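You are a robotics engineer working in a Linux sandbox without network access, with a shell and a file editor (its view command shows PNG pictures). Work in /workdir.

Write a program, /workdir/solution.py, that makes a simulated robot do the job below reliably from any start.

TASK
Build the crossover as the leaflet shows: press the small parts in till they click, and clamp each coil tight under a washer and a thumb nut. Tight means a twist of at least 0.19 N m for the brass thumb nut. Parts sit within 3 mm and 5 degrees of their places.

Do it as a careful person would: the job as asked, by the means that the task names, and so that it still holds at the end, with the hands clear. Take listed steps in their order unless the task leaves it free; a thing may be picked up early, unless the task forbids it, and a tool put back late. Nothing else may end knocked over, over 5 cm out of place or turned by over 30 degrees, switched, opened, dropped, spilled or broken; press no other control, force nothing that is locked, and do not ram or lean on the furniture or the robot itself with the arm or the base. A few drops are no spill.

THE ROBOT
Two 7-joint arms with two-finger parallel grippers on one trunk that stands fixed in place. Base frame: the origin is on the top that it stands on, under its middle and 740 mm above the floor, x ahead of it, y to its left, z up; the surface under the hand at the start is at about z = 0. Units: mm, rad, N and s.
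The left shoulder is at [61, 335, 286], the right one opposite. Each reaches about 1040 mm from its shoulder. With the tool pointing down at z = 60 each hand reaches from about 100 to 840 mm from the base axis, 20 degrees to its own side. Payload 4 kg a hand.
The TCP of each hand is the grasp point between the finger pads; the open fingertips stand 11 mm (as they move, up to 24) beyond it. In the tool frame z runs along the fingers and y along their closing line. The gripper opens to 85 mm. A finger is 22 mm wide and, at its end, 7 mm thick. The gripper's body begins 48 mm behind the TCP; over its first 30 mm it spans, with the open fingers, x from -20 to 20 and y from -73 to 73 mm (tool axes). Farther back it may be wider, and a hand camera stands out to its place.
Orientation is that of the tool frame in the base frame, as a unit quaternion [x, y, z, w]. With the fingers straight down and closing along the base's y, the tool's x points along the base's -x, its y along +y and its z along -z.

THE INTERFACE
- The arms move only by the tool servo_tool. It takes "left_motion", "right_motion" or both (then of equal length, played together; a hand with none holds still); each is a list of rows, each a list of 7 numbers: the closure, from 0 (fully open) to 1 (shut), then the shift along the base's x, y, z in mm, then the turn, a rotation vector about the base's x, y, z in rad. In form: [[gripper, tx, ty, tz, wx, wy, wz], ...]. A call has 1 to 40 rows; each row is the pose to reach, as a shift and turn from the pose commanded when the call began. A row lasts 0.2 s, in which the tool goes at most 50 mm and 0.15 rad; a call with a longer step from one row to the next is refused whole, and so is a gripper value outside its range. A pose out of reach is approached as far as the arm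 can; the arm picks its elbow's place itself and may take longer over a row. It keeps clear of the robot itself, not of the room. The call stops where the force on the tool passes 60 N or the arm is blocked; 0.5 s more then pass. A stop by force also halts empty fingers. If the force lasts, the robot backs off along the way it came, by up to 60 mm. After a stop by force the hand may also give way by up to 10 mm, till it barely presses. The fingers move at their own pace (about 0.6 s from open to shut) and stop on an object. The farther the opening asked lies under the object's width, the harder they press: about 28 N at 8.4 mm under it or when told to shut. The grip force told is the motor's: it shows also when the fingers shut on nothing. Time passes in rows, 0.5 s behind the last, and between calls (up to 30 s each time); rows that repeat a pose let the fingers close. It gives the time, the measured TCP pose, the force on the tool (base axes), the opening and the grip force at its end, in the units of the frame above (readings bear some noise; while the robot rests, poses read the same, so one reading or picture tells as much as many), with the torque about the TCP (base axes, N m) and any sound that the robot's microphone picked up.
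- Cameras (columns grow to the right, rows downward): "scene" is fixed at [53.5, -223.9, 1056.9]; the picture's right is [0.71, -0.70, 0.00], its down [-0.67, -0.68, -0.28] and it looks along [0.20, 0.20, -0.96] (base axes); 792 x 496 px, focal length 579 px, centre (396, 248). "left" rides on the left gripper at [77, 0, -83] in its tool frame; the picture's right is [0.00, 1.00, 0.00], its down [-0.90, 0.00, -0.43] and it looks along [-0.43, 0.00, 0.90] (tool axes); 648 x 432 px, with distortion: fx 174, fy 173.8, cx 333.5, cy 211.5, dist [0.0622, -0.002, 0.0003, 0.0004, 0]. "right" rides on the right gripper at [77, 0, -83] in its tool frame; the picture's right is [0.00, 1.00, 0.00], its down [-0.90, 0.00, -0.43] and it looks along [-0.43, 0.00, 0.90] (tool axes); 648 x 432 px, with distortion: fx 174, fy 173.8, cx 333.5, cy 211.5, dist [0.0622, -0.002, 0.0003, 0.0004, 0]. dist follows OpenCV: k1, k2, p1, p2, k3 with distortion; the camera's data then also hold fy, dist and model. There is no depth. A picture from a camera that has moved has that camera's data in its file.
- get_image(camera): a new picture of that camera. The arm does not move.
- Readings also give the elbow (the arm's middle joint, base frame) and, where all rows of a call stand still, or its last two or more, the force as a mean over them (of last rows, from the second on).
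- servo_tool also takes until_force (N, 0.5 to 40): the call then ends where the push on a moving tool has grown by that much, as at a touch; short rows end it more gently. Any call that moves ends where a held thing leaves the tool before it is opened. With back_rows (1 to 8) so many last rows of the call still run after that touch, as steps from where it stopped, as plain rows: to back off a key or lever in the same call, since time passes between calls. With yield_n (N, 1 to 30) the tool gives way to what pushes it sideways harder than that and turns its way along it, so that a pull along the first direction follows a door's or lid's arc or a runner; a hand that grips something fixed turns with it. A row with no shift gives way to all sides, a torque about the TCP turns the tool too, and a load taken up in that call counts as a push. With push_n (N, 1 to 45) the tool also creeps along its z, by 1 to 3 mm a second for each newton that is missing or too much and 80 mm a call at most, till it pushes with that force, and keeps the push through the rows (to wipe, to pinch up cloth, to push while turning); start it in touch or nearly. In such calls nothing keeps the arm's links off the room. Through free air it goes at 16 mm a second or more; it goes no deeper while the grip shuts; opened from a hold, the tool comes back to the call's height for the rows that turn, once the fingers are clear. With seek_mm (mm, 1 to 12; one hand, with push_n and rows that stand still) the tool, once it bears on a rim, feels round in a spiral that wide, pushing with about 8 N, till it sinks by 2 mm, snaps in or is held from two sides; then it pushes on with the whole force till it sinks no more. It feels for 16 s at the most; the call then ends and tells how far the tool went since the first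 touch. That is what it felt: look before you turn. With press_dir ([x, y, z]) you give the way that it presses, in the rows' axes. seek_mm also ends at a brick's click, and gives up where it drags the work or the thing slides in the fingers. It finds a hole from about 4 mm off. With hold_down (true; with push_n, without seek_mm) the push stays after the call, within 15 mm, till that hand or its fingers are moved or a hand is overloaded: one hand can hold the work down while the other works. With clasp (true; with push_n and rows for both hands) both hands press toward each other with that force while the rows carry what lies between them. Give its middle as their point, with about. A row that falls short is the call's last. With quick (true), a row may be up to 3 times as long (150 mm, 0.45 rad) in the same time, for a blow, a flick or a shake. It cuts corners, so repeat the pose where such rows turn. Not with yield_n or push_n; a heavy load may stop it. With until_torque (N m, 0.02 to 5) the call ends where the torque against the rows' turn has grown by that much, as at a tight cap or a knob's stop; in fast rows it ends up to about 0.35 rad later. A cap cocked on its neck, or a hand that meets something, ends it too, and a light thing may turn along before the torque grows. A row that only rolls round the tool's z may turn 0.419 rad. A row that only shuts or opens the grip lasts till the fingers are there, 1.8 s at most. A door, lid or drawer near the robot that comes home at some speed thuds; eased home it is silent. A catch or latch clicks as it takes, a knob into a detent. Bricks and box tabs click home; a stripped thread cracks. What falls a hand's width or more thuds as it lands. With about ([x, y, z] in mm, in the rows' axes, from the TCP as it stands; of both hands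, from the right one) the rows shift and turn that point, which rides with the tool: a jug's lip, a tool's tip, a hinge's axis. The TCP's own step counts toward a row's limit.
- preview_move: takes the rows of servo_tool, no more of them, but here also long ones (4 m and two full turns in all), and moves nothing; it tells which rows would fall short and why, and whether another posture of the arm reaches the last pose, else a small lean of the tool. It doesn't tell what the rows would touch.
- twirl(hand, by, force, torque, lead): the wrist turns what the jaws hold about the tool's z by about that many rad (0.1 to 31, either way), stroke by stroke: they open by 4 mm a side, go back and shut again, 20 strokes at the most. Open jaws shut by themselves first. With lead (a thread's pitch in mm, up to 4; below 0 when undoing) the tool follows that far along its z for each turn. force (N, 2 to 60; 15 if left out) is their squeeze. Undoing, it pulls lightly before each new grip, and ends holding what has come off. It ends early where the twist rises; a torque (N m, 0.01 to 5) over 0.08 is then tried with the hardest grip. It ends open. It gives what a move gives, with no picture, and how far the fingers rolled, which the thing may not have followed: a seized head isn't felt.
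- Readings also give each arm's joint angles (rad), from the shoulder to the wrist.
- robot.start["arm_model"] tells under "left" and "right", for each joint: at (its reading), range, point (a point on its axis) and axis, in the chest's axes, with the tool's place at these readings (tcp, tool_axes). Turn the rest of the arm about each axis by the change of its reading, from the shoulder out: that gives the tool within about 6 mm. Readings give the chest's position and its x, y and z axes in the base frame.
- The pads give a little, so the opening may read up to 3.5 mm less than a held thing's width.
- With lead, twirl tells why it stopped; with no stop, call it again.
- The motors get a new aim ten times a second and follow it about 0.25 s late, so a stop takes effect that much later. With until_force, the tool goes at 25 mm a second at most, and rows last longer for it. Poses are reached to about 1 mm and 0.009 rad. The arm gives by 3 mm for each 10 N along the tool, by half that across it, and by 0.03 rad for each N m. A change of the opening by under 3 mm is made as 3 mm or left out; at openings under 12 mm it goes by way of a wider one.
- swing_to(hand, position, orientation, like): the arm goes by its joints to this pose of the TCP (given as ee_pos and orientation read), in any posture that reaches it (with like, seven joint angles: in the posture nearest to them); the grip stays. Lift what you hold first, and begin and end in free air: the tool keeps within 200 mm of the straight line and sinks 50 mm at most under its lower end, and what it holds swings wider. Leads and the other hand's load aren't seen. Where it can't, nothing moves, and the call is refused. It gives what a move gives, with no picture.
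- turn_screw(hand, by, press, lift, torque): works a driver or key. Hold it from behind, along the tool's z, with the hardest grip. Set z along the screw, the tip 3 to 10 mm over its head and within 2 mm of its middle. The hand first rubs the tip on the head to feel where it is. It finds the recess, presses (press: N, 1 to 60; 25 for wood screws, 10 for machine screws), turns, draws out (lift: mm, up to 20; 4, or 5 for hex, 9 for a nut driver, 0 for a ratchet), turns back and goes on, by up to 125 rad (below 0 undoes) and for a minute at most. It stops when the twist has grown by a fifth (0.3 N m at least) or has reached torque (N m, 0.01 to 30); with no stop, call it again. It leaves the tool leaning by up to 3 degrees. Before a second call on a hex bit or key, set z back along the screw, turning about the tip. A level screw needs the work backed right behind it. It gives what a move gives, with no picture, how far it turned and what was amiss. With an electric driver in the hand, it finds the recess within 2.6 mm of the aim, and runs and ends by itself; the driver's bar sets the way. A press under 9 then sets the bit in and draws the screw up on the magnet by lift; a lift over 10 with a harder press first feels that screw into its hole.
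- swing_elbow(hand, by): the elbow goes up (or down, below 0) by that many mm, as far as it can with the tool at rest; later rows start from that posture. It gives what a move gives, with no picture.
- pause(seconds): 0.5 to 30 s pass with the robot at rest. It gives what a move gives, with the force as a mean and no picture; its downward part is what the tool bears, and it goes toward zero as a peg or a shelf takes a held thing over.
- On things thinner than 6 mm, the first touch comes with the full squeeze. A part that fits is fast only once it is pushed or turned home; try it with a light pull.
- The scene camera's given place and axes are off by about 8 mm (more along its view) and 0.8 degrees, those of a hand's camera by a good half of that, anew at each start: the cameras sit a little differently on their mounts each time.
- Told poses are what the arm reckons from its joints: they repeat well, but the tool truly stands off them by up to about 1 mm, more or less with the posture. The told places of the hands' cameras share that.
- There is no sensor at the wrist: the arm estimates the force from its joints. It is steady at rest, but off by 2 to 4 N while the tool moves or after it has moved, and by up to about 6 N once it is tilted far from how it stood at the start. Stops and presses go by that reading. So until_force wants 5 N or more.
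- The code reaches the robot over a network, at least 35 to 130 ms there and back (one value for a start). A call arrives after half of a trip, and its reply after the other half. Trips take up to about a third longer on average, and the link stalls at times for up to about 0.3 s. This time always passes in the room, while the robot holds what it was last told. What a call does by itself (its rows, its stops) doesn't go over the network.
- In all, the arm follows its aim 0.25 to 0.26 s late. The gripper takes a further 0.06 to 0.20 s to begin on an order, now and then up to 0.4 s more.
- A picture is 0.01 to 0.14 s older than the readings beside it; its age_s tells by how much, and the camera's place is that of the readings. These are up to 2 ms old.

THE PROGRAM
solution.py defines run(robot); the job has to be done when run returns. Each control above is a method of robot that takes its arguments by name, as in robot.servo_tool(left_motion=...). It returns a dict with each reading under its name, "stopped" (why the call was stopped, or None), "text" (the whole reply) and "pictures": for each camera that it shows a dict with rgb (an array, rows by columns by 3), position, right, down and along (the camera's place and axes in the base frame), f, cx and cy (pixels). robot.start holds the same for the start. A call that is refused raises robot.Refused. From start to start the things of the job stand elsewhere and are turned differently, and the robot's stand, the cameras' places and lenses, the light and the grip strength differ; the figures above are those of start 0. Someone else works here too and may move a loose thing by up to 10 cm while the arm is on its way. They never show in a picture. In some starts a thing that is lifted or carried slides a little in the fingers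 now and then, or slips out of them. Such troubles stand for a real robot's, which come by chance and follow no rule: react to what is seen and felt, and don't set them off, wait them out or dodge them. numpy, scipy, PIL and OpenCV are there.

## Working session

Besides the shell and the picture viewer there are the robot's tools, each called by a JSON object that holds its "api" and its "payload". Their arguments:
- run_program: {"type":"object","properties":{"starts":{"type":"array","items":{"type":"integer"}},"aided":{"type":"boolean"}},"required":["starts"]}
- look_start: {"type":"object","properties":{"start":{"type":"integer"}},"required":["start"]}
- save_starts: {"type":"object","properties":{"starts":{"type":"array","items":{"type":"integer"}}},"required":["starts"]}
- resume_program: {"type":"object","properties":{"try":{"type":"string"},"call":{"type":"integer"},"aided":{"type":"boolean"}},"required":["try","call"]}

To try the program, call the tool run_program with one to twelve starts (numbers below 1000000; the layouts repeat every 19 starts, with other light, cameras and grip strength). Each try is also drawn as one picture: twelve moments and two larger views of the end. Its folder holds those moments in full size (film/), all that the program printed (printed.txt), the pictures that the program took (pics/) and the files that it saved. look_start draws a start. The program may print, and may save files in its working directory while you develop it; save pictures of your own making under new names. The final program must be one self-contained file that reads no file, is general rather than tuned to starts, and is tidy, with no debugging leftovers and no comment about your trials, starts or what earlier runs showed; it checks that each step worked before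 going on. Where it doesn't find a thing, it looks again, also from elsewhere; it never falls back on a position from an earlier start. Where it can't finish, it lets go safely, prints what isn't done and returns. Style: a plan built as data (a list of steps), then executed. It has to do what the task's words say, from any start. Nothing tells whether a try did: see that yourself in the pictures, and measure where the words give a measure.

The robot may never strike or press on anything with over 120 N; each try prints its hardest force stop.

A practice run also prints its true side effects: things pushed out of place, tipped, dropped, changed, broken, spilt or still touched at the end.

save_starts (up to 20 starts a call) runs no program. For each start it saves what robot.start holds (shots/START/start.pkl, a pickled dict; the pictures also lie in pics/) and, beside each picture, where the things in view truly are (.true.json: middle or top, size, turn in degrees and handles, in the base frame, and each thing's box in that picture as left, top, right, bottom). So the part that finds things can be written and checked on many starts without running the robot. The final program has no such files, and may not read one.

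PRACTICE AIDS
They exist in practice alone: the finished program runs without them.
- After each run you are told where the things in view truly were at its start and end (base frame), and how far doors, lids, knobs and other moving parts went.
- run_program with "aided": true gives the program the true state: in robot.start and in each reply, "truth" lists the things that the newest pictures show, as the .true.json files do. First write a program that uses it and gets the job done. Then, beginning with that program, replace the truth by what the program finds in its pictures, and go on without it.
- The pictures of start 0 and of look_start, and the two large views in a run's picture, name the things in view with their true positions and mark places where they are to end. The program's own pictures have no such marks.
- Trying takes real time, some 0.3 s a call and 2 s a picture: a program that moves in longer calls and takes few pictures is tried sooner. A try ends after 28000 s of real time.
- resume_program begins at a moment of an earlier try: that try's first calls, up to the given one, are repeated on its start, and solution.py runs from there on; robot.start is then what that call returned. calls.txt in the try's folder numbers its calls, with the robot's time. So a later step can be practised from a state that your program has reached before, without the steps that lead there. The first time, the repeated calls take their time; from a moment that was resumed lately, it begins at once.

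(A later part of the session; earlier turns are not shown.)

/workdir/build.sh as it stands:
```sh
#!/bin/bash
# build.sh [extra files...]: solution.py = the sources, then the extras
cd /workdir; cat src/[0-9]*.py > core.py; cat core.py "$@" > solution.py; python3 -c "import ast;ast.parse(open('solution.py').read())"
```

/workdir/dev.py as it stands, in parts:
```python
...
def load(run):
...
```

{"api": "run_program", "payload": {"starts": [100,101,102,103,104,105,106,107,108,109,110,111]}}

```text
start 100: the program ran to its end; ended at 1217 s after 500 calls; force stops 0; side effects: none; picture: runs/037_start100/film.png
truly, at the start (base frame, mm): large copper coil middle [239.0, 112.0, 13.0], turned -73.0 degrees; nylon clamp washer middle [232.0, 201.0, 4.0], turned 65.0 degrees; small copper coil middle [151.0, 332.0, 10.0], turned -115.0 degrees; nylon clamp washer middle [605.0, 296.0, 4.0], turned 127.0 degrees; brass thumb nut middle [259.0, 292.0, 8.0], turned 76.0 degrees; brass thumb nut middle [233.0, 346.0, 8.0], turned -163.0 degrees; red capacitor middle [258.0, 3.0, 13.0], turned -120.0 degrees; yellow capacitor middle [445.0, -274.0, 22.0], turned 83.0 degrees; blue capacitor middle [537.0, -302.0, 8.0], turned -156.0 degrees; cartridge fuse middle [355.0, -318.0, 18.0], turned -2.0 degrees; ceramic resistor middle [147.0, -219.0, 7.0], turned 135.0 degrees; ceramic resistor middle [221.0, -254.0, 7.0], turned 110.0 degrees; terminal plug middle [303.0, -373.0, 8.0], turned -42.0 degrees; terminal plug middle [246.0, -121.0, 8.0], turned -89.0 degrees; leaflet middle [617.0, 40.0, 133.0], turned -89.0 degrees; crossover board middle [390.0, 20.0, 27.0], turned -90.0 degrees
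truly, at the end (base frame, mm): large copper coil middle [429.0, 100.0, 25.0], turned -141.0 degrees; nylon clamp washer middle [427.0, 100.0, 42.0], turned 88.0 degrees; small copper coil middle [434.0, -62.0, 22.0], turned -93.0 degrees; nylon clamp washer middle [434.0, -62.0, 36.0], turned -8.0 degrees; brass thumb nut middle [428.0, 100.0, 53.0], turned 141.0 degrees; brass thumb nut middle [434.0, -62.0, 47.0], turned -143.0 degrees; red capacitor middle [448.0, 20.0, 29.0], turned 90.0 degrees; yellow capacitor middle [402.0, 20.0, 26.0], turned 90.0 degrees; blue capacitor middle [361.0, 20.0, 24.0], turned -90.0 degrees; cartridge fuse middle [332.0, -61.0, 22.0], turned 90.0 degrees; ceramic resistor middle [378.0, -62.0, 25.0], turned 90.0 degrees; ceramic resistor middle [369.0, 100.0, 24.0], turned -90.0 degrees; terminal plug middle [323.0, 20.0, 26.0], turned -90.0 degrees; terminal plug middle [326.0, 100.0, 26.0], turned 90.0 degrees; deflector board middle [340.0, -544.0, 50.0], turned 0.0 degrees; long divider middle [390.0, -508.0, 50.0], turned 0.0 degrees
The crossover is built.

start 101: the program ran to its end; ended at 1190 s after 467 calls; force stops 0; side effects: none; picture: runs/037_start101/film.png
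truly, at the start (base frame, mm): large copper coil middle [403.0, 394.0, 13.0], turned 5.0 degrees; nylon clamp washer middle [419.0, 318.0, 4.0], turned -166.0 degrees; small copper coil middle [296.0, 310.0, 10.0], turned -159.0 degrees; nylon clamp washer middle [246.0, -20.0, 4.0], turned 83.0 degrees; brass thumb nut middle [109.0, 227.0, 8.0], turned 145.0 degrees; brass thumb nut middle [298.0, 189.0, 8.0], turned 138.0 degrees; red capacitor middle [470.0, -370.0, 13.0], turned 65.0 degrees; yellow capacitor middle [463.0, -273.0, 22.0], turned 139.0 degrees; blue capacitor middle [248.0, -72.0, 8.0], turned -62.0 degrees; cartridge fuse middle [338.0, -249.0, 18.0], turned -165.0 degrees; ceramic resistor middle [211.0, -336.0, 7.0], turned 92.0 degrees; ceramic resistor middle [247.0, -150.0, 7.0], turned 93.0 degrees; terminal plug middle [181.0, -180.0, 8.0], turned 4.0 degrees; terminal plug middle [296.0, -345.0, 8.0], turned -53.0 degrees; leaflet middle [617.0, 40.0, 133.0], turned -87.0 degrees; crossover board middle [390.0, 20.0, 27.0], turned -90.0 degrees
truly, at the end (base frame, mm): large copper coil middle [428.0, 100.0, 25.0], turned -40.0 degrees; nylon clamp washer middle [428.0, 100.0, 42.0], turned 126.0 degrees; small copper coil middle [434.0, -62.0, 22.0], turned -92.0 degrees; nylon clamp washer middle [434.0, -61.0, 36.0], turned 60.0 degrees; brass thumb nut middle [434.0, -62.0, 47.0], turned -173.0 degrees; brass thumb nut middle [428.0, 100.0, 53.0], turned 133.0 degrees; red capacitor middle [448.0, 21.0, 29.0], turned 90.0 degrees; yellow capacitor middle [402.0, 20.0, 26.0], turned -90.0 degrees; blue capacitor middle [361.0, 21.0, 24.0], turned -90.0 degrees; cartridge fuse middle [332.0, -61.0, 22.0], turned -90.0 degrees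; ceramic resistor middle [378.0, -62.0, 24.0], turned -90.0 degrees; ceramic resistor middle [369.0, 101.0, 24.0], turned -90.0 degrees; terminal plug middle [326.0, 101.0, 26.0], turned -90.0 degrees; terminal plug middle [323.0, 20.0, 26.0], turned -90.0 degrees; deflector board middle [340.0, -544.0, 50.0], turned 0.0 degrees; long divider middle [390.0, -508.0, 50.0], turned 0.0 degrees
The crossover is built.

start 102: the program ran to its end; ended at 1301 s after 533 calls; force stops 0; side effects: none; picture: runs/037_start102/film.png
truly, at the start (base frame, mm): large copper coil middle [252.0, 63.0, 13.0], turned -59.0 degrees; nylon clamp washer middle [305.0, 384.0, 4.0], turned -145.0 degrees; small copper coil middle [309.0, 201.0, 10.0], turned 149.0 degrees; nylon clamp washer middle [177.0, 325.0, 4.0], turned 163.0 degrees; brass thumb nut middle [474.0, 316.0, 8.0], turned -99.0 degrees; brass thumb nut middle [449.0, 215.0, 8.0], turned 137.0 degrees; red capacitor middle [430.0, -355.0, 13.0], turned 150.0 degrees; yellow capacitor middle [479.0, -285.0, 22.0], turned -94.0 degrees; blue capacitor middle [447.0, -224.0, 20.0], turned 179.0 degrees; cartridge fuse middle [374.0, -144.0, 6.0], turned -117.0 degrees; ceramic resistor middle [173.0, -313.0, 7.0], turned 20.0 degrees; ceramic resistor middle [76.0, -130.0, 7.0], turned 88.0 degrees; terminal plug middle [574.0, -372.0, 8.0], turned 48.0 degrees; terminal plug middle [604.0, -231.0, 8.0], turned 131.0 degrees; leaflet middle [635.0, 32.0, 133.0], turned -92.0 degrees; crossover board middle [390.0, 20.0, 27.0], turned -90.0 degrees
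truly, at the end (base frame, mm): large copper coil middle [428.0, 100.0, 25.0], turned -81.0 degrees; nylon clamp washer middle [428.0, 100.0, 42.0], turned -33.0 degrees; small copper coil middle [434.0, -62.0, 22.0], turned 149.0 degrees; nylon clamp washer middle [434.0, -62.0, 36.0], turned -174.0 degrees; brass thumb nut middle [434.0, -62.0, 47.0], turned 34.0 degrees; brass thumb nut middle [428.0, 100.0, 53.0], turned 49.0 degrees; red capacitor middle [448.0, 19.0, 29.0], turned 90.0 degrees; yellow capacitor middle [402.0, 20.0, 26.0], turned -90.0 degrees; blue capacitor middle [361.0, 21.0, 24.0], turned -90.0 degrees; cartridge fuse middle [332.0, -61.0, 22.0], turned -90.0 degrees; ceramic resistor middle [378.0, -62.0, 24.0], turned -90.0 degrees; ceramic resistor middle [369.0, 100.0, 24.0], turned -90.0 degrees; terminal plug middle [323.0, 20.0, 26.0], turned -90.0 degrees; terminal plug middle [326.0, 100.0, 26.0], turned -90.0 degrees; deflector board middle [340.0, -544.0, 50.0], turned 0.0 degrees; long divider middle [390.0, -508.0, 50.0], turned 0.0 degrees
R2: the left hand fell short
The crossover is built.

start 103: the program ran to its end; ended at 1437 s after 545 calls; force stops 0; side effects: none; picture: runs/037_start103/film.png
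truly, at the start (base frame, mm): nylon clamp washer middle [223.0, 174.0, 4.0], turned -174.0 degrees; small copper coil middle [249.0, 340.0, 10.0], turned -86.0 degrees; nylon clamp washer middle [195.0, 39.0, 4.0], turned 41.0 degrees; brass thumb nut middle [319.0, 405.0, 8.0], turned 159.0 degrees; brass thumb nut middle [166.0, 196.0, 8.0], turned -149.0 degrees; red capacitor middle [408.0, -388.0, 13.0], turned -2.0 degrees; yellow capacitor middle [209.0, -354.0, 10.0], turned 88.0 degrees; blue capacitor middle [496.0, -309.0, 8.0], turned -114.0 degrees; cartridge fuse middle [233.0, 17.0, 6.0], turned 51.0 degrees; ceramic resistor middle [179.0, -148.0, 7.0], turned -99.0 degrees; ceramic resistor middle [477.0, -169.0, 7.0], turned 149.0 degrees; terminal plug middle [117.0, -4.0, 8.0], turned -143.0 degrees; terminal plug middle [255.0, -363.0, 8.0], turned -105.0 degrees; leaflet middle [568.0, 95.0, 133.0], turned -99.0 degrees; crossover board middle [340.0, 20.0, 27.0], turned -90.0 degrees; spine board middle [340.0, -436.0, 50.0], turned 0.0 degrees
truly, at the end (base frame, mm): large copper coil middle [378.0, 101.0, 25.0], turned 128.0 degrees; nylon clamp washer middle [378.0, 101.0, 42.0], turned -129.0 degrees; small copper coil middle [384.0, -61.0, 22.0], turned -18.0 degrees; nylon clamp washer middle [384.0, -62.0, 36.0], turned -48.0 degrees; brass thumb nut middle [384.0, -62.0, 47.0], turned 38.0 degrees; brass thumb nut middle [378.0, 100.0, 53.0], turned -85.0 degrees; red capacitor middle [398.0, 20.0, 29.0], turned 90.0 degrees; yellow capacitor middle [352.0, 20.0, 26.0], turned 90.0 degrees; blue capacitor middle [311.0, 21.0, 24.0], turned 90.0 degrees; cartridge fuse middle [282.0, -61.0, 22.0], turned -90.0 degrees; ceramic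 resistor middle [319.0, 100.0, 24.0], turned -90.0 degrees; ceramic resistor middle [328.0, -62.0, 25.0], turned 90.0 degrees; terminal plug middle [276.0, 100.0, 26.0], turned -90.0 degrees; terminal plug middle [273.0, 20.0, 26.0], turned -90.0 degrees; deflector board middle [290.0, -544.0, 50.0], turned 0.0 degrees; long divider middle [340.0, -508.0, 50.0], turned 0.0 degrees
15 uF: the red capacitor slipped out of the fingers
OUT: the terminal plug slipped out of the fingers
The crossover is built.

start 104: the program ran to its end; ended at 1717 s after 674 calls; force stops 0; side effects: none; picture: runs/037_start104/film.png
truly, at the start (base frame, mm): large copper coil middle [316.0, 241.0, 13.0], turned 82.0 degrees; nylon clamp washer middle [192.0, 218.0, 4.0], turned 82.0 degrees; small copper coil middle [221.0, 363.0, 10.0], turned 2.0 degrees; nylon clamp washer middle [439.0, 311.0, 4.0], turned -7.0 degrees; brass thumb nut middle [471.0, 419.0, 8.0], turned -116.0 degrees; brass thumb nut middle [189.0, 60.0, 8.0], turned 25.0 degrees; red capacitor middle [257.0, -92.0, 13.0], turned 90.0 degrees; yellow capacitor middle [197.0, -56.0, 10.0], turned -92.0 degrees; blue capacitor middle [346.0, -182.0, 20.0], turned 95.0 degrees; cartridge fuse middle [469.0, -74.0, 6.0], turned 99.0 degrees; ceramic resistor middle [321.0, -311.0, 7.0], turned -66.0 degrees; ceramic resistor middle [521.0, -237.0, 7.0], turned 126.0 degrees; terminal plug middle [380.0, -321.0, 8.0], turned -60.0 degrees; terminal plug middle [603.0, -277.0, 8.0], turned 126.0 degrees; leaflet middle [594.0, 46.0, 133.0], turned -90.0 degrees; spine board middle [340.0, -386.0, 50.0], turned 0.0 degrees
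truly, at the end (base frame, mm): large copper coil middle [379.0, 150.0, 25.0], turned 60.0 degrees; nylon clamp washer middle [383.0, -12.0, 36.0], turned 82.0 degrees; small copper coil middle [383.0, -12.0, 22.0], turned 91.0 degrees; nylon clamp washer middle [379.0, 150.0, 42.0], turned -74.0 degrees; brass thumb nut middle [378.0, 150.0, 53.0], turned 8.0 degrees; brass thumb nut middle [384.0, -12.0, 47.0], turned -147.0 degrees; red capacitor middle [398.0, 71.0, 29.0], turned 90.0 degrees; yellow capacitor middle [352.0, 70.0, 26.0], turned -90.0 degrees; blue capacitor middle [311.0, 71.0, 24.0], turned -90.0 degrees; cartridge fuse middle [282.0, -11.0, 22.0], turned -90.0 degrees; ceramic resistor middle [328.0, -12.0, 24.0], turned -90.0 degrees; ceramic resistor middle [319.0, 150.0, 24.0], turned -90.0 degrees; terminal plug middle [276.0, 150.0, 26.0], turned 90.0 degrees; terminal plug middle [273.0, 70.0, 26.0], turned -90.0 degrees; deflector board middle [290.0, -494.0, 50.0], turned 0.0 degrees; beech brace post middle [410.0, -494.0, 50.0], turned 90.0 degrees
IN: the terminal plug slipped out of the fingers
left stud: the thumb nut slipped out of the fingers
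right stud: the thumb nut has come off its stud
The crossover is built.

start 105: the program ran to its end; ended at 1171 s after 471 calls; force stops 0; side effects: none; picture: runs/037_start105/film.png
truly, at the start (base frame, mm): large copper coil middle [482.0, 283.0, 13.0], turned -178.0 degrees; nylon clamp washer middle [309.0, 249.0, 4.0], turned 41.0 degrees; small copper coil middle [265.0, 148.0, 10.0], turned 66.0 degrees; nylon clamp washer middle [270.0, 356.0, 4.0], turned -45.0 degrees; brass thumb nut middle [405.0, 266.0, 8.0], turned -67.0 degrees; brass thumb nut middle [357.0, 180.0, 8.0], turned 31.0 degrees; red capacitor middle [409.0, -313.0, 25.0], turned 22.0 degrees; yellow capacitor middle [311.0, -288.0, 22.0], turned 166.0 degrees; blue capacitor middle [252.0, -419.0, 8.0], turned 24.0 degrees; cartridge fuse middle [161.0, -45.0, 6.0], turned 105.0 degrees; ceramic resistor middle [563.0, -376.0, 7.0], turned -11.0 degrees; ceramic resistor middle [357.0, -419.0, 7.0], turned -138.0 degrees; terminal plug middle [199.0, -197.0, 8.0], turned 28.0 degrees; terminal plug middle [175.0, -338.0, 8.0], turned 123.0 degrees; leaflet middle [567.0, -24.0, 133.0], turned -87.0 degrees; crossover board middle [340.0, -30.0, 27.0], turned -90.0 degrees
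truly, at the end (base frame, mm): large copper coil middle [377.0, 51.0, 25.0], turned 137.0 degrees; nylon clamp washer middle [378.0, 50.0, 42.0], turned 41.0 degrees; small copper coil middle [384.0, -112.0, 22.0], turned 66.0 degrees; nylon clamp washer middle [383.0, -112.0, 36.0], turned 40.0 degrees; brass thumb nut middle [384.0, -112.0, 47.0], turned 64.0 degrees; brass thumb nut middle [378.0, 50.0, 53.0], turned -65.0 degrees; red capacitor middle [398.0, -29.0, 29.0], turned 90.0 degrees; yellow capacitor middle [352.0, -30.0, 26.0], turned -90.0 degrees; blue capacitor middle [311.0, -30.0, 24.0], turned -90.0 degrees; cartridge fuse middle [282.0, -111.0, 22.0], turned 90.0 degrees; ceramic resistor middle [328.0, -111.0, 24.0], turned -90.0 degrees; terminal plug middle [273.0, -29.0, 26.0], turned -90.0 degrees; deflector board middle [290.0, -594.0, 50.0], turned 0.0 degrees; long divider middle [340.0, -558.0, 50.0], turned 0.0 degrees; tall thumb nut middle [399.0, 782.0, 79.0], turned -90.0 degrees; beech brace post middle [410.0, -594.0, 50.0], turned 90.0 degrees
The crossover is built.

start 106: the program ran to its end; ended at 399 s after 241 calls; force stops 0; side effects: none; picture: runs/037_start106/film.png
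truly, at the start (base frame, mm): large copper coil middle [251.0, 324.0, 13.0], turned 31.0 degrees; nylon clamp washer middle [150.0, 48.0, 4.0], turned -59.0 degrees; small copper coil middle [429.0, 459.0, 10.0], turned -15.0 degrees; nylon clamp washer middle [48.0, 238.0, 4.0], turned -32.0 degrees; brass thumb nut middle [353.0, 319.0, 8.0], turned 51.0 degrees; brass thumb nut middle [176.0, 232.0, 8.0], turned -105.0 degrees; red capacitor middle [512.0, -237.0, 13.0], turned 103.0 degrees; yellow capacitor middle [281.0, -226.0, 22.0], turned 173.0 degrees; blue capacitor middle [185.0, 95.0, 8.0], turned 179.0 degrees; cartridge fuse middle [299.0, -337.0, 6.0], turned -11.0 degrees; ceramic resistor middle [169.0, -29.0, 7.0], turned 51.0 degrees; terminal plug middle [136.0, -159.0, 8.0], turned -38.0 degrees; terminal plug middle [78.0, -23.0, 8.0], turned 122.0 degrees; leaflet middle [579.0, 34.0, 133.0], turned -93.0 degrees; crossover board middle [340.0, 70.0, 27.0], turned -90.0 degrees; spine board middle [340.0, -386.0, 50.0], turned 0.0 degrees
truly, at the end (base frame, mm): large copper coil middle [251.0, 324.0, 13.0], turned 31.0 degrees; nylon clamp washer middle [150.0, 48.0, 4.0], turned -59.0 degrees; small copper coil middle [429.0, 459.0, 10.0], turned -15.0 degrees; nylon clamp washer middle [48.0, 238.0, 4.0], turned -32.0 degrees; brass thumb nut middle [353.0, 319.0, 8.0], turned 51.0 degrees; brass thumb nut middle [176.0, 232.0, 8.0], turned -105.0 degrees; red capacitor middle [398.0, 71.0, 29.0], turned -90.0 degrees; yellow capacitor middle [352.0, 70.0, 26.0], turned 89.0 degrees; blue capacitor middle [311.0, 69.0, 24.0], turned 90.0 degrees; cartridge fuse middle [299.0, -337.0, 6.0], turned -11.0 degrees; ceramic resistor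 middle [319.0, 150.0, 25.0], turned 90.0 degrees; ceramic resistor middle [130.0, -244.0, 7.0], turned 75.0 degrees; terminal plug middle [136.0, -159.0, 8.0], turned -38.0 degrees; terminal plug middle [78.0, -23.0, 8.0], turned 122.0 degrees; deflector board middle [290.0, -494.0, 50.0], turned 0.0 degrees; beech brace post middle [410.0, -494.0, 50.0], turned 90.0 degrees
R2: the left hand fell short
R2: the left hand fell short
R2: the left hand fell short
R2: the left hand fell short
R2: the left hand fell short
R2: the left hand fell short
Stopped: the resistor could not be fitted
the left hand fell short
Not done: resistor at R2
Not done: fuse at 2 A
Not done: terminal plug at IN
Not done: terminal plug at OUT
Not done: large coil at left stud
Not done: small coil at right stud
Not done: washer at left stud
Not done: washer at right stud
Not done: thumb nut at left stud
Not done: thumb nut at right stud

start 107: the program ran to its end; ended at 1186 s after 453 calls; force stops 0; side effects: none; picture: runs/037_start107/film.png
truly, at the start (base frame, mm): large copper coil middle [205.0, 391.0, 13.0], turned -135.0 degrees; nylon clamp washer middle [78.0, -71.0, 4.0], turned -109.0 degrees; nylon clamp washer middle [174.0, 315.0, 4.0], turned 45.0 degrees; brass thumb nut middle [204.0, 190.0, 8.0], turned -25.0 degrees; brass thumb nut middle [112.0, 150.0, 8.0], turned -135.0 degrees; red capacitor middle [613.0, -98.0, 13.0], turned -114.0 degrees; yellow capacitor middle [549.0, -232.0, 10.0], turned 37.0 degrees; blue capacitor middle [330.0, -295.0, 8.0], turned 174.0 degrees; cartridge fuse middle [626.0, -182.0, 6.0], turned 86.0 degrees; ceramic resistor middle [525.0, -306.0, 7.0], turned 129.0 degrees; ceramic resistor middle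 [463.0, -37.0, 7.0], turned -168.0 degrees; terminal plug middle [156.0, -197.0, 8.0], turned -172.0 degrees; terminal plug middle [316.0, -361.0, 8.0], turned -122.0 degrees; leaflet middle [444.0, 181.0, 133.0], turned -45.0 degrees; spine board middle [584.0, -315.0, 50.0], turned 45.0 degrees; end board middle [610.0, -341.0, 50.0], turned 45.0 degrees
truly, at the end (base frame, mm): nylon clamp washer middle [232.0, 91.0, 42.0], turned -131.0 degrees; small copper coil middle [351.0, -20.0, 22.0], turned 65.0 degrees; nylon clamp washer middle [350.0, -20.0, 36.0], turned 0.0 degrees; brass thumb nut middle [350.0, -20.0, 47.0], turned -114.0 degrees; red capacitor middle [302.0, 48.0, 29.0], turned -45.0 degrees; yellow capacitor middle [270.0, 16.0, 26.0], turned 135.0 degrees; blue capacitor middle [240.0, -13.0, 24.0], turned -45.0 degrees; cartridge fuse middle [278.0, -92.0, 22.0], turned 135.0 degrees; ceramic resistor middle [311.0, -59.0, 25.0], turned -45.0 degrees; ceramic resistor middle [190.0, 49.0, 25.0], turned -45.0 degrees; terminal plug middle [159.0, 19.0, 26.0], turned -45.0 degrees; terminal plug middle [214.0, -40.0, 26.0], turned -45.0 degrees
The crossover is built.

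start 108: the program ran to its end; ended at 1214 s after 480 calls; force stops 0; side effects: none; picture: runs/037_start108/film.png
truly, at the start (base frame, mm): large copper coil middle [351.0, 200.0, 13.0], turned -33.0 degrees; nylon clamp washer middle [156.0, 129.0, 4.0], turned 115.0 degrees; small copper coil middle [93.0, 42.0, 10.0], turned -49.0 degrees; nylon clamp washer middle [491.0, 350.0, 4.0], turned 169.0 degrees; brass thumb nut middle [291.0, 322.0, 8.0], turned 94.0 degrees; brass thumb nut middle [421.0, 237.0, 8.0], turned -67.0 degrees; red capacitor middle [362.0, -385.0, 13.0], turned 47.0 degrees; yellow capacitor middle [440.0, -382.0, 10.0], turned -97.0 degrees; blue capacitor middle [480.0, -318.0, 8.0], turned -28.0 degrees; cartridge fuse middle [194.0, -362.0, 6.0], turned -74.0 degrees; ceramic resistor middle [471.0, 84.0, 7.0], turned -82.0 degrees; terminal plug middle [210.0, 18.0, 8.0], turned -159.0 degrees; terminal plug middle [135.0, -60.0, 8.0], turned 8.0 degrees; leaflet middle [594.0, 79.0, 133.0], turned -90.0 degrees; crossover board middle [340.0, 20.0, 27.0], turned -90.0 degrees; spine board middle [340.0, -436.0, 50.0], turned 0.0 degrees
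truly, at the end (base frame, mm): large copper coil middle [378.0, 100.0, 25.0], turned -55.0 degrees; nylon clamp washer middle [378.0, 100.0, 42.0], turned -155.0 degrees; small copper coil middle [384.0, -62.0, 22.0], turned -94.0 degrees; nylon clamp washer middle [384.0, -63.0, 36.0], turned 79.0 degrees; brass thumb nut middle [384.0, -62.0, 47.0], turned 137.0 degrees; brass thumb nut middle [378.0, 100.0, 53.0], turned -42.0 degrees; red capacitor middle [398.0, 19.0, 29.0], turned 90.0 degrees; yellow capacitor middle [352.0, 20.0, 26.0], turned -90.0 degrees; blue capacitor middle [311.0, 21.0, 24.0], turned 90.0 degrees; cartridge fuse middle [282.0, -63.0, 22.0], turned -90.0 degrees; ceramic resistor middle [319.0, 100.0, 24.0], turned -90.0 degrees; ceramic resistor middle [328.0, -62.0, 24.0], turned -90.0 degrees; terminal plug middle [276.0, 100.0, 26.0], turned -90.0 degrees; terminal plug middle [273.0, 20.0, 26.0], turned -90.0 degrees; deflector board middle [290.0, -544.0, 50.0], turned 0.0 degrees; long divider middle [340.0, -508.0, 50.0], turned 0.0 degrees
left stud: the thumb nut slipped out of the fingers
The crossover is built.

start 109: the program ran to its end; ended at 1226 s after 480 calls; force stops 0; side effects: none; picture: runs/037_start109/film.png
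truly, at the start (base frame, mm): large copper coil middle [203.0, 72.0, 13.0], turned -156.0 degrees; nylon clamp washer middle [210.0, 458.0, 4.0], turned -97.0 degrees; small copper coil middle [533.0, 469.0, 10.0], turned -31.0 degrees; nylon clamp washer middle [305.0, 293.0, 4.0], turned -42.0 degrees; brass thumb nut middle [471.0, 286.0, 8.0], turned 59.0 degrees; brass thumb nut middle [508.0, 395.0, 8.0], turned -81.0 degrees; red capacitor middle [235.0, -16.0, 13.0], turned 74.0 degrees; yellow capacitor middle [406.0, -254.0, 10.0], turned 145.0 degrees; blue capacitor middle [296.0, -145.0, 20.0], turned 87.0 degrees; cartridge fuse middle [457.0, -157.0, 18.0], turned 109.0 degrees; ceramic resistor middle [182.0, -65.0, 7.0], turned 89.0 degrees; ceramic resistor middle [203.0, -177.0, 7.0], turned -102.0 degrees; terminal plug middle [652.0, -192.0, 8.0], turned 95.0 degrees; terminal plug middle [319.0, -265.0, 8.0], turned 7.0 degrees; leaflet middle [645.0, 125.0, 133.0], turned -89.0 degrees; spine board middle [390.0, -336.0, 50.0], turned 0.0 degrees
truly, at the end (base frame, mm): large copper coil middle [428.0, 200.0, 25.0], turned -156.0 degrees; nylon clamp washer middle [434.0, 38.0, 36.0], turned -53.0 degrees; small copper coil middle [433.0, 38.0, 22.0], turned -77.0 degrees; nylon clamp washer middle [428.0, 200.0, 42.0], turned 48.0 degrees; brass thumb nut middle [428.0, 200.0, 53.0], turned -35.0 degrees; brass thumb nut middle [434.0, 38.0, 47.0], turned 53.0 degrees; red capacitor middle [448.0, 119.0, 29.0], turned 90.0 degrees; yellow capacitor middle [402.0, 120.0, 26.0], turned 90.0 degrees; blue capacitor middle [361.0, 121.0, 24.0], turned 90.0 degrees; cartridge fuse middle [332.0, 39.0, 22.0], turned -90.0 degrees; ceramic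 resistor middle [369.0, 200.0, 24.0], turned 90.0 degrees; ceramic resistor middle [378.0, 38.0, 24.0], turned -90.0 degrees; terminal plug middle [323.0, 120.0, 26.0], turned -90.0 degrees; terminal plug middle [326.0, 201.0, 26.0], turned 90.0 degrees; mortised side panel middle [390.0, -670.0, 8.0], turned -90.0 degrees; deflector board middle [340.0, -444.0, 50.0], turned 0.0 degrees
The crossover is built.

start 110: the program ran to its end; ended at 1512 s after 609 calls; force stops 0; side effects: none; picture: runs/037_start110/film.png
truly, at the start (base frame, mm): large copper coil middle [360.0, 285.0, 13.0], turned 71.0 degrees; nylon clamp washer middle [211.0, 252.0, 4.0], turned 127.0 degrees; small copper coil middle [333.0, 454.0, 10.0], turned 3.0 degrees; nylon clamp washer middle [274.0, 115.0, 4.0], turned -8.0 degrees; brass thumb nut middle [495.0, 349.0, 8.0], turned 65.0 degrees; brass thumb nut middle [284.0, 250.0, 8.0], turned -54.0 degrees; red capacitor middle [285.0, -298.0, 20.0], turned 91.0 degrees; yellow capacitor middle [229.0, -234.0, 10.0], turned -17.0 degrees; blue capacitor middle [519.0, -193.0, 8.0], turned 107.0 degrees; cartridge fuse middle [463.0, -267.0, 18.0], turned 10.0 degrees; ceramic resistor middle [482.0, -104.0, 7.0], turned 171.0 degrees; ceramic resistor middle [225.0, -9.0, 7.0], turned -169.0 degrees; terminal plug middle [593.0, -287.0, 8.0], turned 118.0 degrees; spine board middle [390.0, -386.0, 50.0], turned 0.0 degrees; end board middle [390.0, -422.0, 50.0], turned 0.0 degrees; leaflet middle [639.0, 86.0, 133.0], turned -89.0 degrees
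truly, at the end (base frame, mm): large copper coil middle [429.0, 150.0, 25.0], turned 4.0 degrees; nylon clamp washer middle [434.0, -12.0, 36.0], turned -169.0 degrees; small copper coil middle [435.0, -11.0, 22.0], turned -19.0 degrees; nylon clamp washer middle [428.0, 150.0, 42.0], turned -8.0 degrees; brass thumb nut middle [434.0, -12.0, 47.0], turned -27.0 degrees; brass thumb nut middle [428.0, 151.0, 53.0], turned -57.0 degrees; red capacitor middle [448.0, 70.0, 29.0], turned 90.0 degrees; yellow capacitor middle [402.0, 71.0, 26.0], turned -90.0 degrees; blue capacitor middle [361.0, 71.0, 24.0], turned -90.0 degrees; cartridge fuse middle [332.0, -11.0, 22.0], turned 90.0 degrees; ceramic resistor middle [378.0, -11.0, 24.0], turned -90.0 degrees; ceramic resistor middle [369.0, 150.0, 24.0], turned -90.0 degrees; terminal plug middle [323.0, 71.0, 26.0], turned -90.0 degrees; terminal plug middle [326.0, 150.0, 26.0], turned -90.0 degrees; deflector board middle [340.0, -494.0, 50.0], turned 0.0 degrees; mortised side panel middle [390.0, -720.0, 8.0], turned -90.0 degrees
The crossover is built.

start 111: the program ran to its end; ended at 1301 s after 490 calls; force stops 0; side effects: none; picture: runs/037_start111/film.png
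truly, at the start (base frame, mm): large copper coil middle [409.0, 328.0, 13.0], turned 80.0 degrees; nylon clamp washer middle [270.0, 250.0, 4.0], turned -131.0 degrees; small copper coil middle [360.0, 149.0, 10.0], turned -18.0 degrees; nylon clamp washer middle [172.0, 79.0, 4.0], turned -57.0 degrees; brass thumb nut middle [153.0, 133.0, 8.0], turned -38.0 degrees; brass thumb nut middle [126.0, 265.0, 8.0], turned -156.0 degrees; red capacitor middle [195.0, -239.0, 13.0], turned -70.0 degrees; yellow capacitor middle [353.0, -414.0, 10.0], turned 113.0 degrees; blue capacitor middle [466.0, -400.0, 8.0], turned -120.0 degrees; cartridge fuse middle [290.0, -345.0, 18.0], turned -155.0 degrees; ceramic resistor middle [106.0, -62.0, 7.0], turned -109.0 degrees; ceramic resistor middle [513.0, -318.0, 7.0], turned -17.0 degrees; terminal plug middle [216.0, -79.0, 8.0], turned -135.0 degrees; terminal plug middle [297.0, -204.0, 8.0], turned 12.0 degrees; leaflet middle [591.0, -2.0, 133.0], turned -89.0 degrees; spine board middle [340.0, -486.0, 50.0], turned 0.0 degrees
truly, at the end (base frame, mm): large copper coil middle [378.0, 50.0, 25.0], turned 35.0 degrees; nylon clamp washer middle [383.0, -112.0, 36.0], turned -64.0 degrees; small copper coil middle [384.0, -112.0, 22.0], turned -41.0 degrees; nylon clamp washer middle [378.0, 50.0, 42.0], turned -34.0 degrees; brass thumb nut middle [378.0, 50.0, 53.0], turned -40.0 degrees; brass thumb nut middle [384.0, -112.0, 47.0], turned -141.0 degrees; red capacitor middle [398.0, -31.0, 29.0], turned -90.0 degrees; yellow capacitor middle [352.0, -30.0, 26.0], turned 90.0 degrees; blue capacitor middle [311.0, -29.0, 24.0], turned 90.0 degrees; cartridge fuse middle [282.0, -112.0, 22.0], turned 90.0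 degrees; ceramic resistor middle [319.0, 50.0, 24.0], turned -90.0 degrees; ceramic resistor middle [328.0, -112.0, 24.0], turned -90.0 degrees; terminal plug middle [276.0, 50.0, 26.0], turned -90.0 degrees; terminal plug middle [273.0, -30.0, 26.0], turned -90.0 degrees; deflector board middle [290.0, -594.0, 50.0], turned 0.0 degrees; long divider middle [340.0, -558.0, 50.0], turned 0.0 degrees
The crossover is built.
```

```bash
cd /workdir && cp solution.py sol_037.py; ls runs/037_start106; sed -n '170,245p' runs/037_start106/calls.txt | cut -c1-260
```

```text
calls.txt
film
film.png
pics
printed.txt
solution.py
170 320.9 s servo_tool
171 322.5 s servo_tool
172 325.7 s swing_to
173 328.9 s swing_to
174 330.9 s swing_to
175 331.9 s servo_tool
176 331.9 s get_image
177 333.6 s servo_tool
178 335.6 s servo_tool
179 337.1 s servo_tool
180 338.2 s servo_tool
181 339.3 s servo_tool
182 343.5 s swing_to
183 344.7 s servo_tool
184 345.7 s servo_tool
185 346.8 s servo_tool
186 347.8 s servo_tool
187 348.8 s servo_tool
188 349.7 s servo_tool
189 350.5 s servo_tool
190 351.3 s servo_tool
191 352.2 s servo_tool
192 353.0 s servo_tool
193 353.8 s servo_tool
194 354.6 s servo_tool
195 355.4 s servo_tool
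196 356.1 s servo_tool
197 356.9 s servo_tool
198 357.8 s servo_tool
199 358.6 s servo_tool
200 359.4 s servo_tool
201 360.2 s servo_tool
202 361.0 s servo_tool
203 361.8 s servo_tool
204 362.6 s servo_tool
205 363.5 s servo_tool
206 364.3 s servo_tool
207 365.1 s servo_tool
208 365.9 s servo_tool
209 366.7 s servo_tool
210 367.5 s servo_tool
211 368.3 s servo_tool
212 369.1 s servo_tool
213 369.9 s servo_tool
214 370.6 s servo_tool
215 371.7 s servo_tool
216 372.5 s servo_tool
217 373.2 s servo_tool
218 374.0 s servo_tool
219 374.9 s servo_tool
220 375.7 s servo_tool
221 376.5 s servo_tool
222 377.3 s servo_tool
223 378.1 s servo_tool
224 378.9 s servo_tool
225 379.7 s servo_tool
226 380.5 s servo_tool
227 381.3 s servo_tool
228 382.1 s servo_tool
229 382.9 s servo_tool
230 387.2 s servo_tool
231 388.2 s servo_tool
232 389.4 s servo_tool
233 390.4 s servo_tool
234 391.2 s servo_tool
235 392.0 s servo_tool
236 395.6 s swing_to
237 399.2 s swing_to
```

View /workdir/runs/037_start106/film.png

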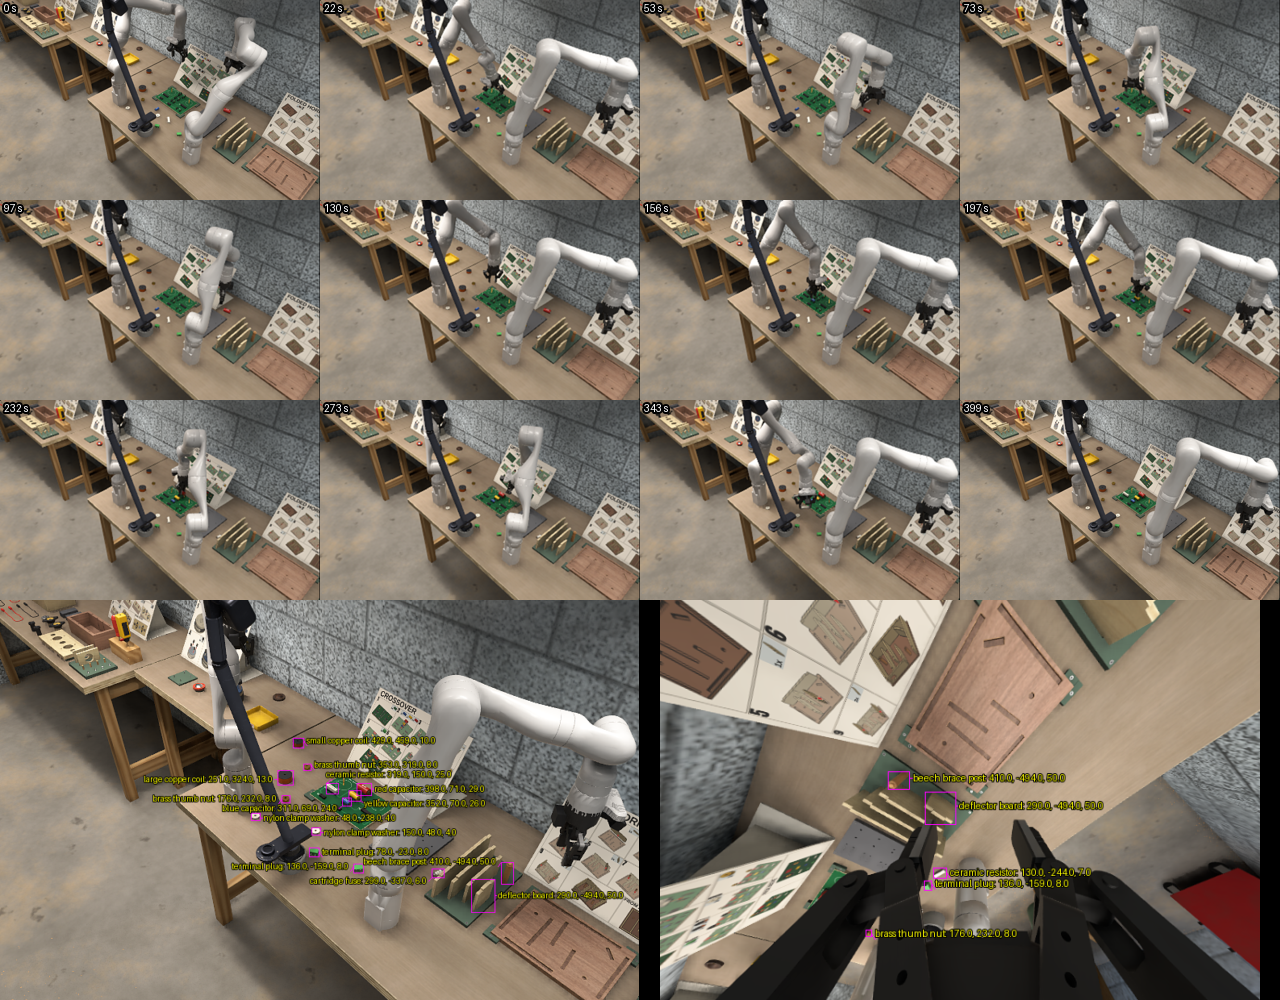

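```bash
cd /workdir && cat src/30_arm.py; sed -n 58,146p src/60_plan.py; grep -h "out of reach" runs/03*/trace.txt | grep -o "row [0-9]*: [^\"')]*" | sed 's/row [0-9]*: //' | sort | uniq -c
```

```text
# ---------------------------------------------------------------- the robot's model

FULL_OPENING = 85.0
FINGER_HALF = 11.0
CAMERA_MOUNT = frame((77, 0, -83), spin((0, -1, 0), 0.445) @ spin(UP, np.pi / 2))
SHOULDERS = [column_solid(60, 330, 48, 340), column_solid(60, -330, 48, 340)]
ROBOT_SOLIDS = [column_solid(0, 0, 49, 70), box_solid(-130, 70, -29, 29, 93, 68), column_solid(-25, 0, 22, 1200),
                *SHOULDERS]


def fingertip(opening):
    """How far the fingertips stand beyond the TCP; they swing on a 57 mm link."""
    return np.sqrt(57.1 ** 2 - (opening / 2 - 4.9) ** 2) - 32.8


@functools.cache
def hand_balls(opening):
    """Balls that cover the fingers, the gripper, its camera and the wrist, in the tool frame."""
    tip, half = fingertip(opening), opening / 2
    knuckle, elbow = np.array([0, half + 21, tip - 48]), np.array([0, 50 + 0.25 * half, -64 - 0.5 * half])
    links = np.linspace(knuckle, elbow, 4)
    finger = np.vstack([
        with_radius(grid(np.linspace(-11, 11, 6), (half, half + 3.5, half + 7), (tip, tip - 7)), 0),
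        with_radius(grid((-6, 0, 6), [half + 6], (tip - 15, tip - 23, tip - 31)), 6),
        with_radius(grid((-10, 10), [half + 8], [tip - 45]), 10),
        with_radius(np.vstack([links + (x, 0, 0) for x in (-5, 5)]), 11)])
    return np.vstack([
        finger, finger * (1, -1, 1, 1),
        with_radius(grid([0], (-25, 0, 25), [-70]), 23),
        with_radius(grid([0], [0], [-122]), 43),
        with_radius(grid([0], [0], (-160, -200, -240, -280, -310)), 49),
        with_radius(grid([-48], (-12, 12), (-87, -111)), 12),
        with_radius(grid((72, 88), (-11, 11), [-95]), 17),
        with_radius(grid([58], (-26, 0, 26), [-152]), 24)])


class Chain:
    """One arm's joints."""
    UPPER_ARM, FOREARM, WRIST = 421, 314, 309

    def __init__(self, start, hand):
        model = start["arm_model"][hand]
        chest = frame(start["chest position"], np.array(start["chest axes"]).T)
        self.zero = np.array(model["at"])
        self.low, self.high = np.array(model["range"]).T
        self.points = np.c_[apply(chest, model["point"]), np.ones(7)]
        self.axes = unit(np.array(model["axis"]) @ chest[:3, :3].T)
        self.twists = np.zeros((7, 4, 4))
        self.twists[:, :3, :3] = np.cross(np.eye(3), self.axes[:, None])
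        self.twists[:, :3, 3] = np.cross(self.points[:, :3], self.axes)
        self.tool = chest @ frame(model["tcp"], np.array(model["tool_axes"]).T)
        self.shoulder = np.r_[self.points[0, :2], self.points[1, 2]]

    def forward(self, angles):
        """The tool frame, the joints' places and the joints' axes."""
        turns = (angles - self.zero)[:, None, None]
        links = np.eye(4) + np.sin(turns) * self.twists + (1 - np.cos(turns)) * (self.twists @ self.twists)
        links = np.array(list(itertools.accumulate(links, np.matmul)))
        places = (links @ self.points[..., None])[:, :3, 0]
        return links[-1] @ self.tool, places, (links[:, :3, :3] @ self.axes[..., None])[..., 0]

    def allows(self, angles):
        """Whether the joints keep off their limits, and the elbow and the wrist aren't straight."""
        inside = (angles > self.low + 0.06) & (angles < self.high - 0.06)
        return inside.all() and angles[3] > 0.35 and abs(angles[5]) > 0.12

    def reach(self, angles, target):
        """The angles for a nearby tool frame, with the least joint motion; None if there are none."""
        for _ in range(8):
            tool, places, axes = self.forward(angles)
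            miss = np.concatenate([(target[:3, 3] - tool[:3, 3]) / 300, turn_between(tool[:3, :3], target[:3, :3])])
            if np.abs(miss).max() < 0.004:
                return angles if self.allows(angles) else None
            jacobian = np.hstack([np.cross(axes, tool[:3, 3] - places) / 300, axes])
            change = jacobian @ np.linalg.solve(jacobian.T @ jacobian + 1e-5 * np.eye(6), miss)
            if np.abs(change).max() > 0.5:
                return None
            angles = angles + change
        return None

    def rough_postures(self, pose):
        """Nearly the angles for a pose with the elbow on top, the wrist either way round."""
        tool = tool_frame(pose)
        way = tool[:3, 3] - self.WRIST * tool[:3, 2] - self.shoulder
        span, upper, fore = np.linalg.norm(way), self.UPPER_ARM, self.FOREARM
        if not 262 < span < 722:
            return []
        lean = np.arccos(way[2] / span) - np.arccos((upper ** 2 + span ** 2 - fore ** 2) / (2 * upper * span))
        bend = np.arccos((span ** 2 - upper ** 2 - fore ** 2) / (2 * upper * fore))
        arm = [heading(way) * self.axes[0, 2], lean, 0, bend]
        straight, _, axes = self.forward(np.r_[arm, 0, 0, 0])
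        basis = np.array([np.cross(axes[5], axes[4]), axes[5], axes[4]])
        turn = basis @ tool[:3, :3] @ straight[:3, :3].T @ basis.T
        twist, roll = heading(turn[:, 2]), np.arctan2(turn[2, 1], -turn[2, 0]) * np.sign(axes[4] @ axes[6])
        flex = np.arccos(np.clip(turn[2, 2], -1, 1))
        return [np.r_[arm, wrap(twist + flip), flex * np.cos(flip), wrap(roll + flip)] for flip in (0, np.pi)]

    def postures(self, pose):
        found = [self.reach(angles, tool_frame(pose)) for angles in self.rough_postures(pose)
                 if self.allows(angles) and abs(angles[4]) < 2.3]
        return [angles for angles in found if angles is not None]

    def upright(self, like, radius, height):
        """The posture with the fingers down at this radius and height, its first and last joints as given."""
        angles = self.rough_postures(np.r_[self.shoulder[:2] + (radius, 0), height, 0, 0, 0])[0]
        return np.r_[like[0], angles[1:6], like[6]]

    def link_balls(self, places):
        """Balls along the upper arm's outer half and the forearm."""
        shares = np.linspace(0, 1, 5)[:, None]
        return with_radius(np.vstack([places[a] + shares * (places[b] - places[a]) for a, b in ((2, 3), (3, 5))]), 62)

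    def balls(self, angles):
        """Balls that cover the arm and its hand."""
        tool, places, _ = self.forward(angles)
        hand = [[0, 0, -20, 65], [0, 0, -70, 78], [50, 0, -110, 65], *hand_balls(0)[hand_balls(0)[:, 3] > 40]]
        return np.vstack([self.link_balls(places), moved_balls(np.array(hand), tool)])
    def ways(self, start, end):
        """Postures to go through between two others, the shortest ways first."""
        yield [end]
        middle = (start + end) / 2
        for stops in ([middle], [start, end], [start], [end], [start, np.r_[middle[:6], start[6]], end],
                      [start, np.r_[middle[:6], start[6]], np.r_[middle[:6], end[6]], end]):
            for radius, height in DETOURS:
                yield [self.hand.chain.upright(stop, radius, height) for stop in stops] + [end]

    def endings(self, goal, onward):
        """The poses and postures from which the hand can come straight to a goal, and go on from there."""
        for above in self.aloft(goal):
            found = []
            for angles in self.hand.chain.postures(above):
                arrival = self.follow(angles, above, goal, min(4, self.gap(goal) - 1))
                last = None if arrival is None else onward(arrival)
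                if last is not None and min(self.arm_gap(arrival), self.arm_gap(last)) > 12:
                    found.append((above, angles, arrival))
            if found:
                return found
        return []

    def route(self, start, angles, goal, onward=lambda angles: angles, endings=None, escapes=()):
        """A free way from a pose and its angles to a goal; None if there is none."""
        endings = sorted(endings or self.endings(goal, onward), key=lambda end: np.abs(end[1] - angles).sum())
        margin = min(4, self.gap(start) - 1)
        for (above, end, arrival), rise in itertools.product(endings, [*self.aloft(start), *escapes]):
            first = angles if np.allclose(rise, start) else self.follow(angles, start, rise, margin)
            for postures in self.ways(first, end) if first is not None else ():
                if all(self.can_swing(*leg) for leg in zip([first] + postures, postures)):
                    return Route(rise, postures, above, goal, arrival)
        return None


def escapes(pose):
    """Poses to which a cramped hand may first go straight: higher, aside and more upright."""
    shifts = grid((40, 120), (0, -80, 80), (0, -80, 80))[:, ::-1]
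    return [np.r_[pose[:3] + shift, pose[3], lean * pose[4:]] for shift in shifts for lean in (0, 0.5, 1)]


def in_reach(hand, pose):
    return any(map(hand.chain.allows, hand.chain.rough_postures(pose)))


def grip_lines(kind):
    """Where the jaws may close on a part: the line and its middle in the part's frame, the width and a cost."""
    middle = np.zeros(3)
    if kind.shape == "disc":
        return [(line, middle, kind.size[0], 0) for line in ring(1, 0, 16)[:8]] + [(UP, middle, kind.size[2], 0)]
    lines = [(line, middle, width, 0) for line, width in zip(np.eye(3), kind.size)]
    if kind.shape == "tube":
        lines += [(unit(np.array([0, side, 1])), middle, kind.size[1], 0) for side in (-1, 1)]
    if 0 < kind.pitch < 2 * FINGER_HALF:
        lines[2] = (UP, -UP * PIN_LENGTH / 2, kind.size[2] + PIN_LENGTH, 3)
    return lines


def grasp_poses(part):
    """Each way to set the pads on a part as it lies: the tool's pose, the part's width and a cost.
    Heights count from the closing line and square to it."""
    kind, rotation = part.kind, part.place[:3, :3]
    axis = rotation @ round_axis(kind)
    for line, middle, width, cost in grip_lines(kind):
        closing, middle = rotation @ line, apply(part.place, middle)
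        if abs(closing[2]) > 0.45:
            continue
        up = unit(UP - closing[2] * closing)
        heights = (apply(part.place, body_points(kind)) - middle) @ up
        lowest = heights.min() + 1.8
        curved = axis.any() and abs(axis[2]) < 0.7 and abs(axis @ closing) < 0.5
        deep = max(lowest, heights.max() - min(kind.size) + kind.grip)
        lows = [kind.grip - kind.size[1] / 2] if curved else [deep, 1]
        for sign, tilt, low in itertools.product((1, -1), GRASP_TILTS, lows):
            if low > heights.max() - 4.5 or kind.pitch and line[2] and abs(tilt) > 0.6:
                continue
            pose = np.array([*middle, heading(sign * closing) - np.pi / 2, tilt, np.arcsin(sign * closing[2])])
            tips = grid((-FINGER_HALF, FINGER_HALF), [0], [fingertip(width)]) @ tool_frame(pose)[:3, :3].T
            ahead = level(pose[3])
            pose[:3] += ahead * (FINGER_HALF * np.cos(tilt) * tilt - tips.mean(axis=0) @ ahead)
            pose[:3] += up * (max(low - curved * 2 * FINGER_HALF * abs(np.sin(tilt)), lowest) - (tips @ up).min())
            yield pose, width, cost + 2 * (low > lows[0]) + abs(tilt) * (2 if curved else 1)


def grasp_gap(hand, obstacles, pose, width, opening):
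    """The room round the hand as it comes down open and as it shuts."""
    gaps = [Space(hand, obstacles, opening).gap(raised(pose, up)) for up in (0, HOVER / 2, HOVER)]
    return min(gaps + [Space(hand, obstacles, width).gap(pose)])


     48 the arm would meet the robot
```

```bash
cd /workdir && cat > xexp2.py <<'EOF'

def run(robot):
    print(robot.start['text'][:1500])
    for d in ((0,0,20),(0,20,0),(20,0,0),(0,0,-20),(0,-20,0),(-20,0,0)):
        print(d, robot.preview_move(left_motion=[[1,*d,0,0,0]])['text'][:500])
EOF
./build.sh xexp2.py; python3 - <<'EOF'
import json,glob
for f in sorted(glob.glob('runs/037_start106/pics/*.json'))[-3:]: print(f, str(json.load(open(f)))[:400])
EOF
```

```text
runs/037_start106/pics/183_right.json {'position': [191.1, 149.9, 73.0], 'right': [-0.0035, 1.0, 0.0039], 'down': [0.4573, -0.0018, 0.8893], 'along': [0.8893, 0.0049, -0.4573], 'f': 174.0, 'cx': 333.5, 'cy': 211.5, 'fy': 173.8, 'dist': [0.0622, -0.002, 0.0003, 0.0004, 0], 'model': 'radial', 'age_s': 0.052}
runs/037_start106/pics/202_left.json {'position': [120.6, -195.1, 170.4], 'right': [-0.9861, -0.1665, -0.0013], 'down': [-0.1476, 0.878, -0.4553], 'along': [0.0769, -0.4487, -0.8903], 'f': 174.0, 'cx': 333.5, 'cy': 211.5, 'fy': 173.8, 'dist': [0.0622, -0.002, 0.0003, 0.0004, 0], 'model': 'radial', 'age_s': 0.031}
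runs/037_start106/pics/210_left.json {'position': [140.7, -270.7, 163.2], 'right': [-0.9472, -0.3205, 0.001], 'down': [-0.3171, 0.9375, 0.1434], 'along': [-0.0469, 0.1356, -0.9896], 'f': 174.0, 'cx': 333.5, 'cy': 211.5, 'fy': 173.8, 'dist': [0.0622, -0.002, 0.0003, 0.0004, 0], 'model': 'radial', 'age_s': 0.038}
```

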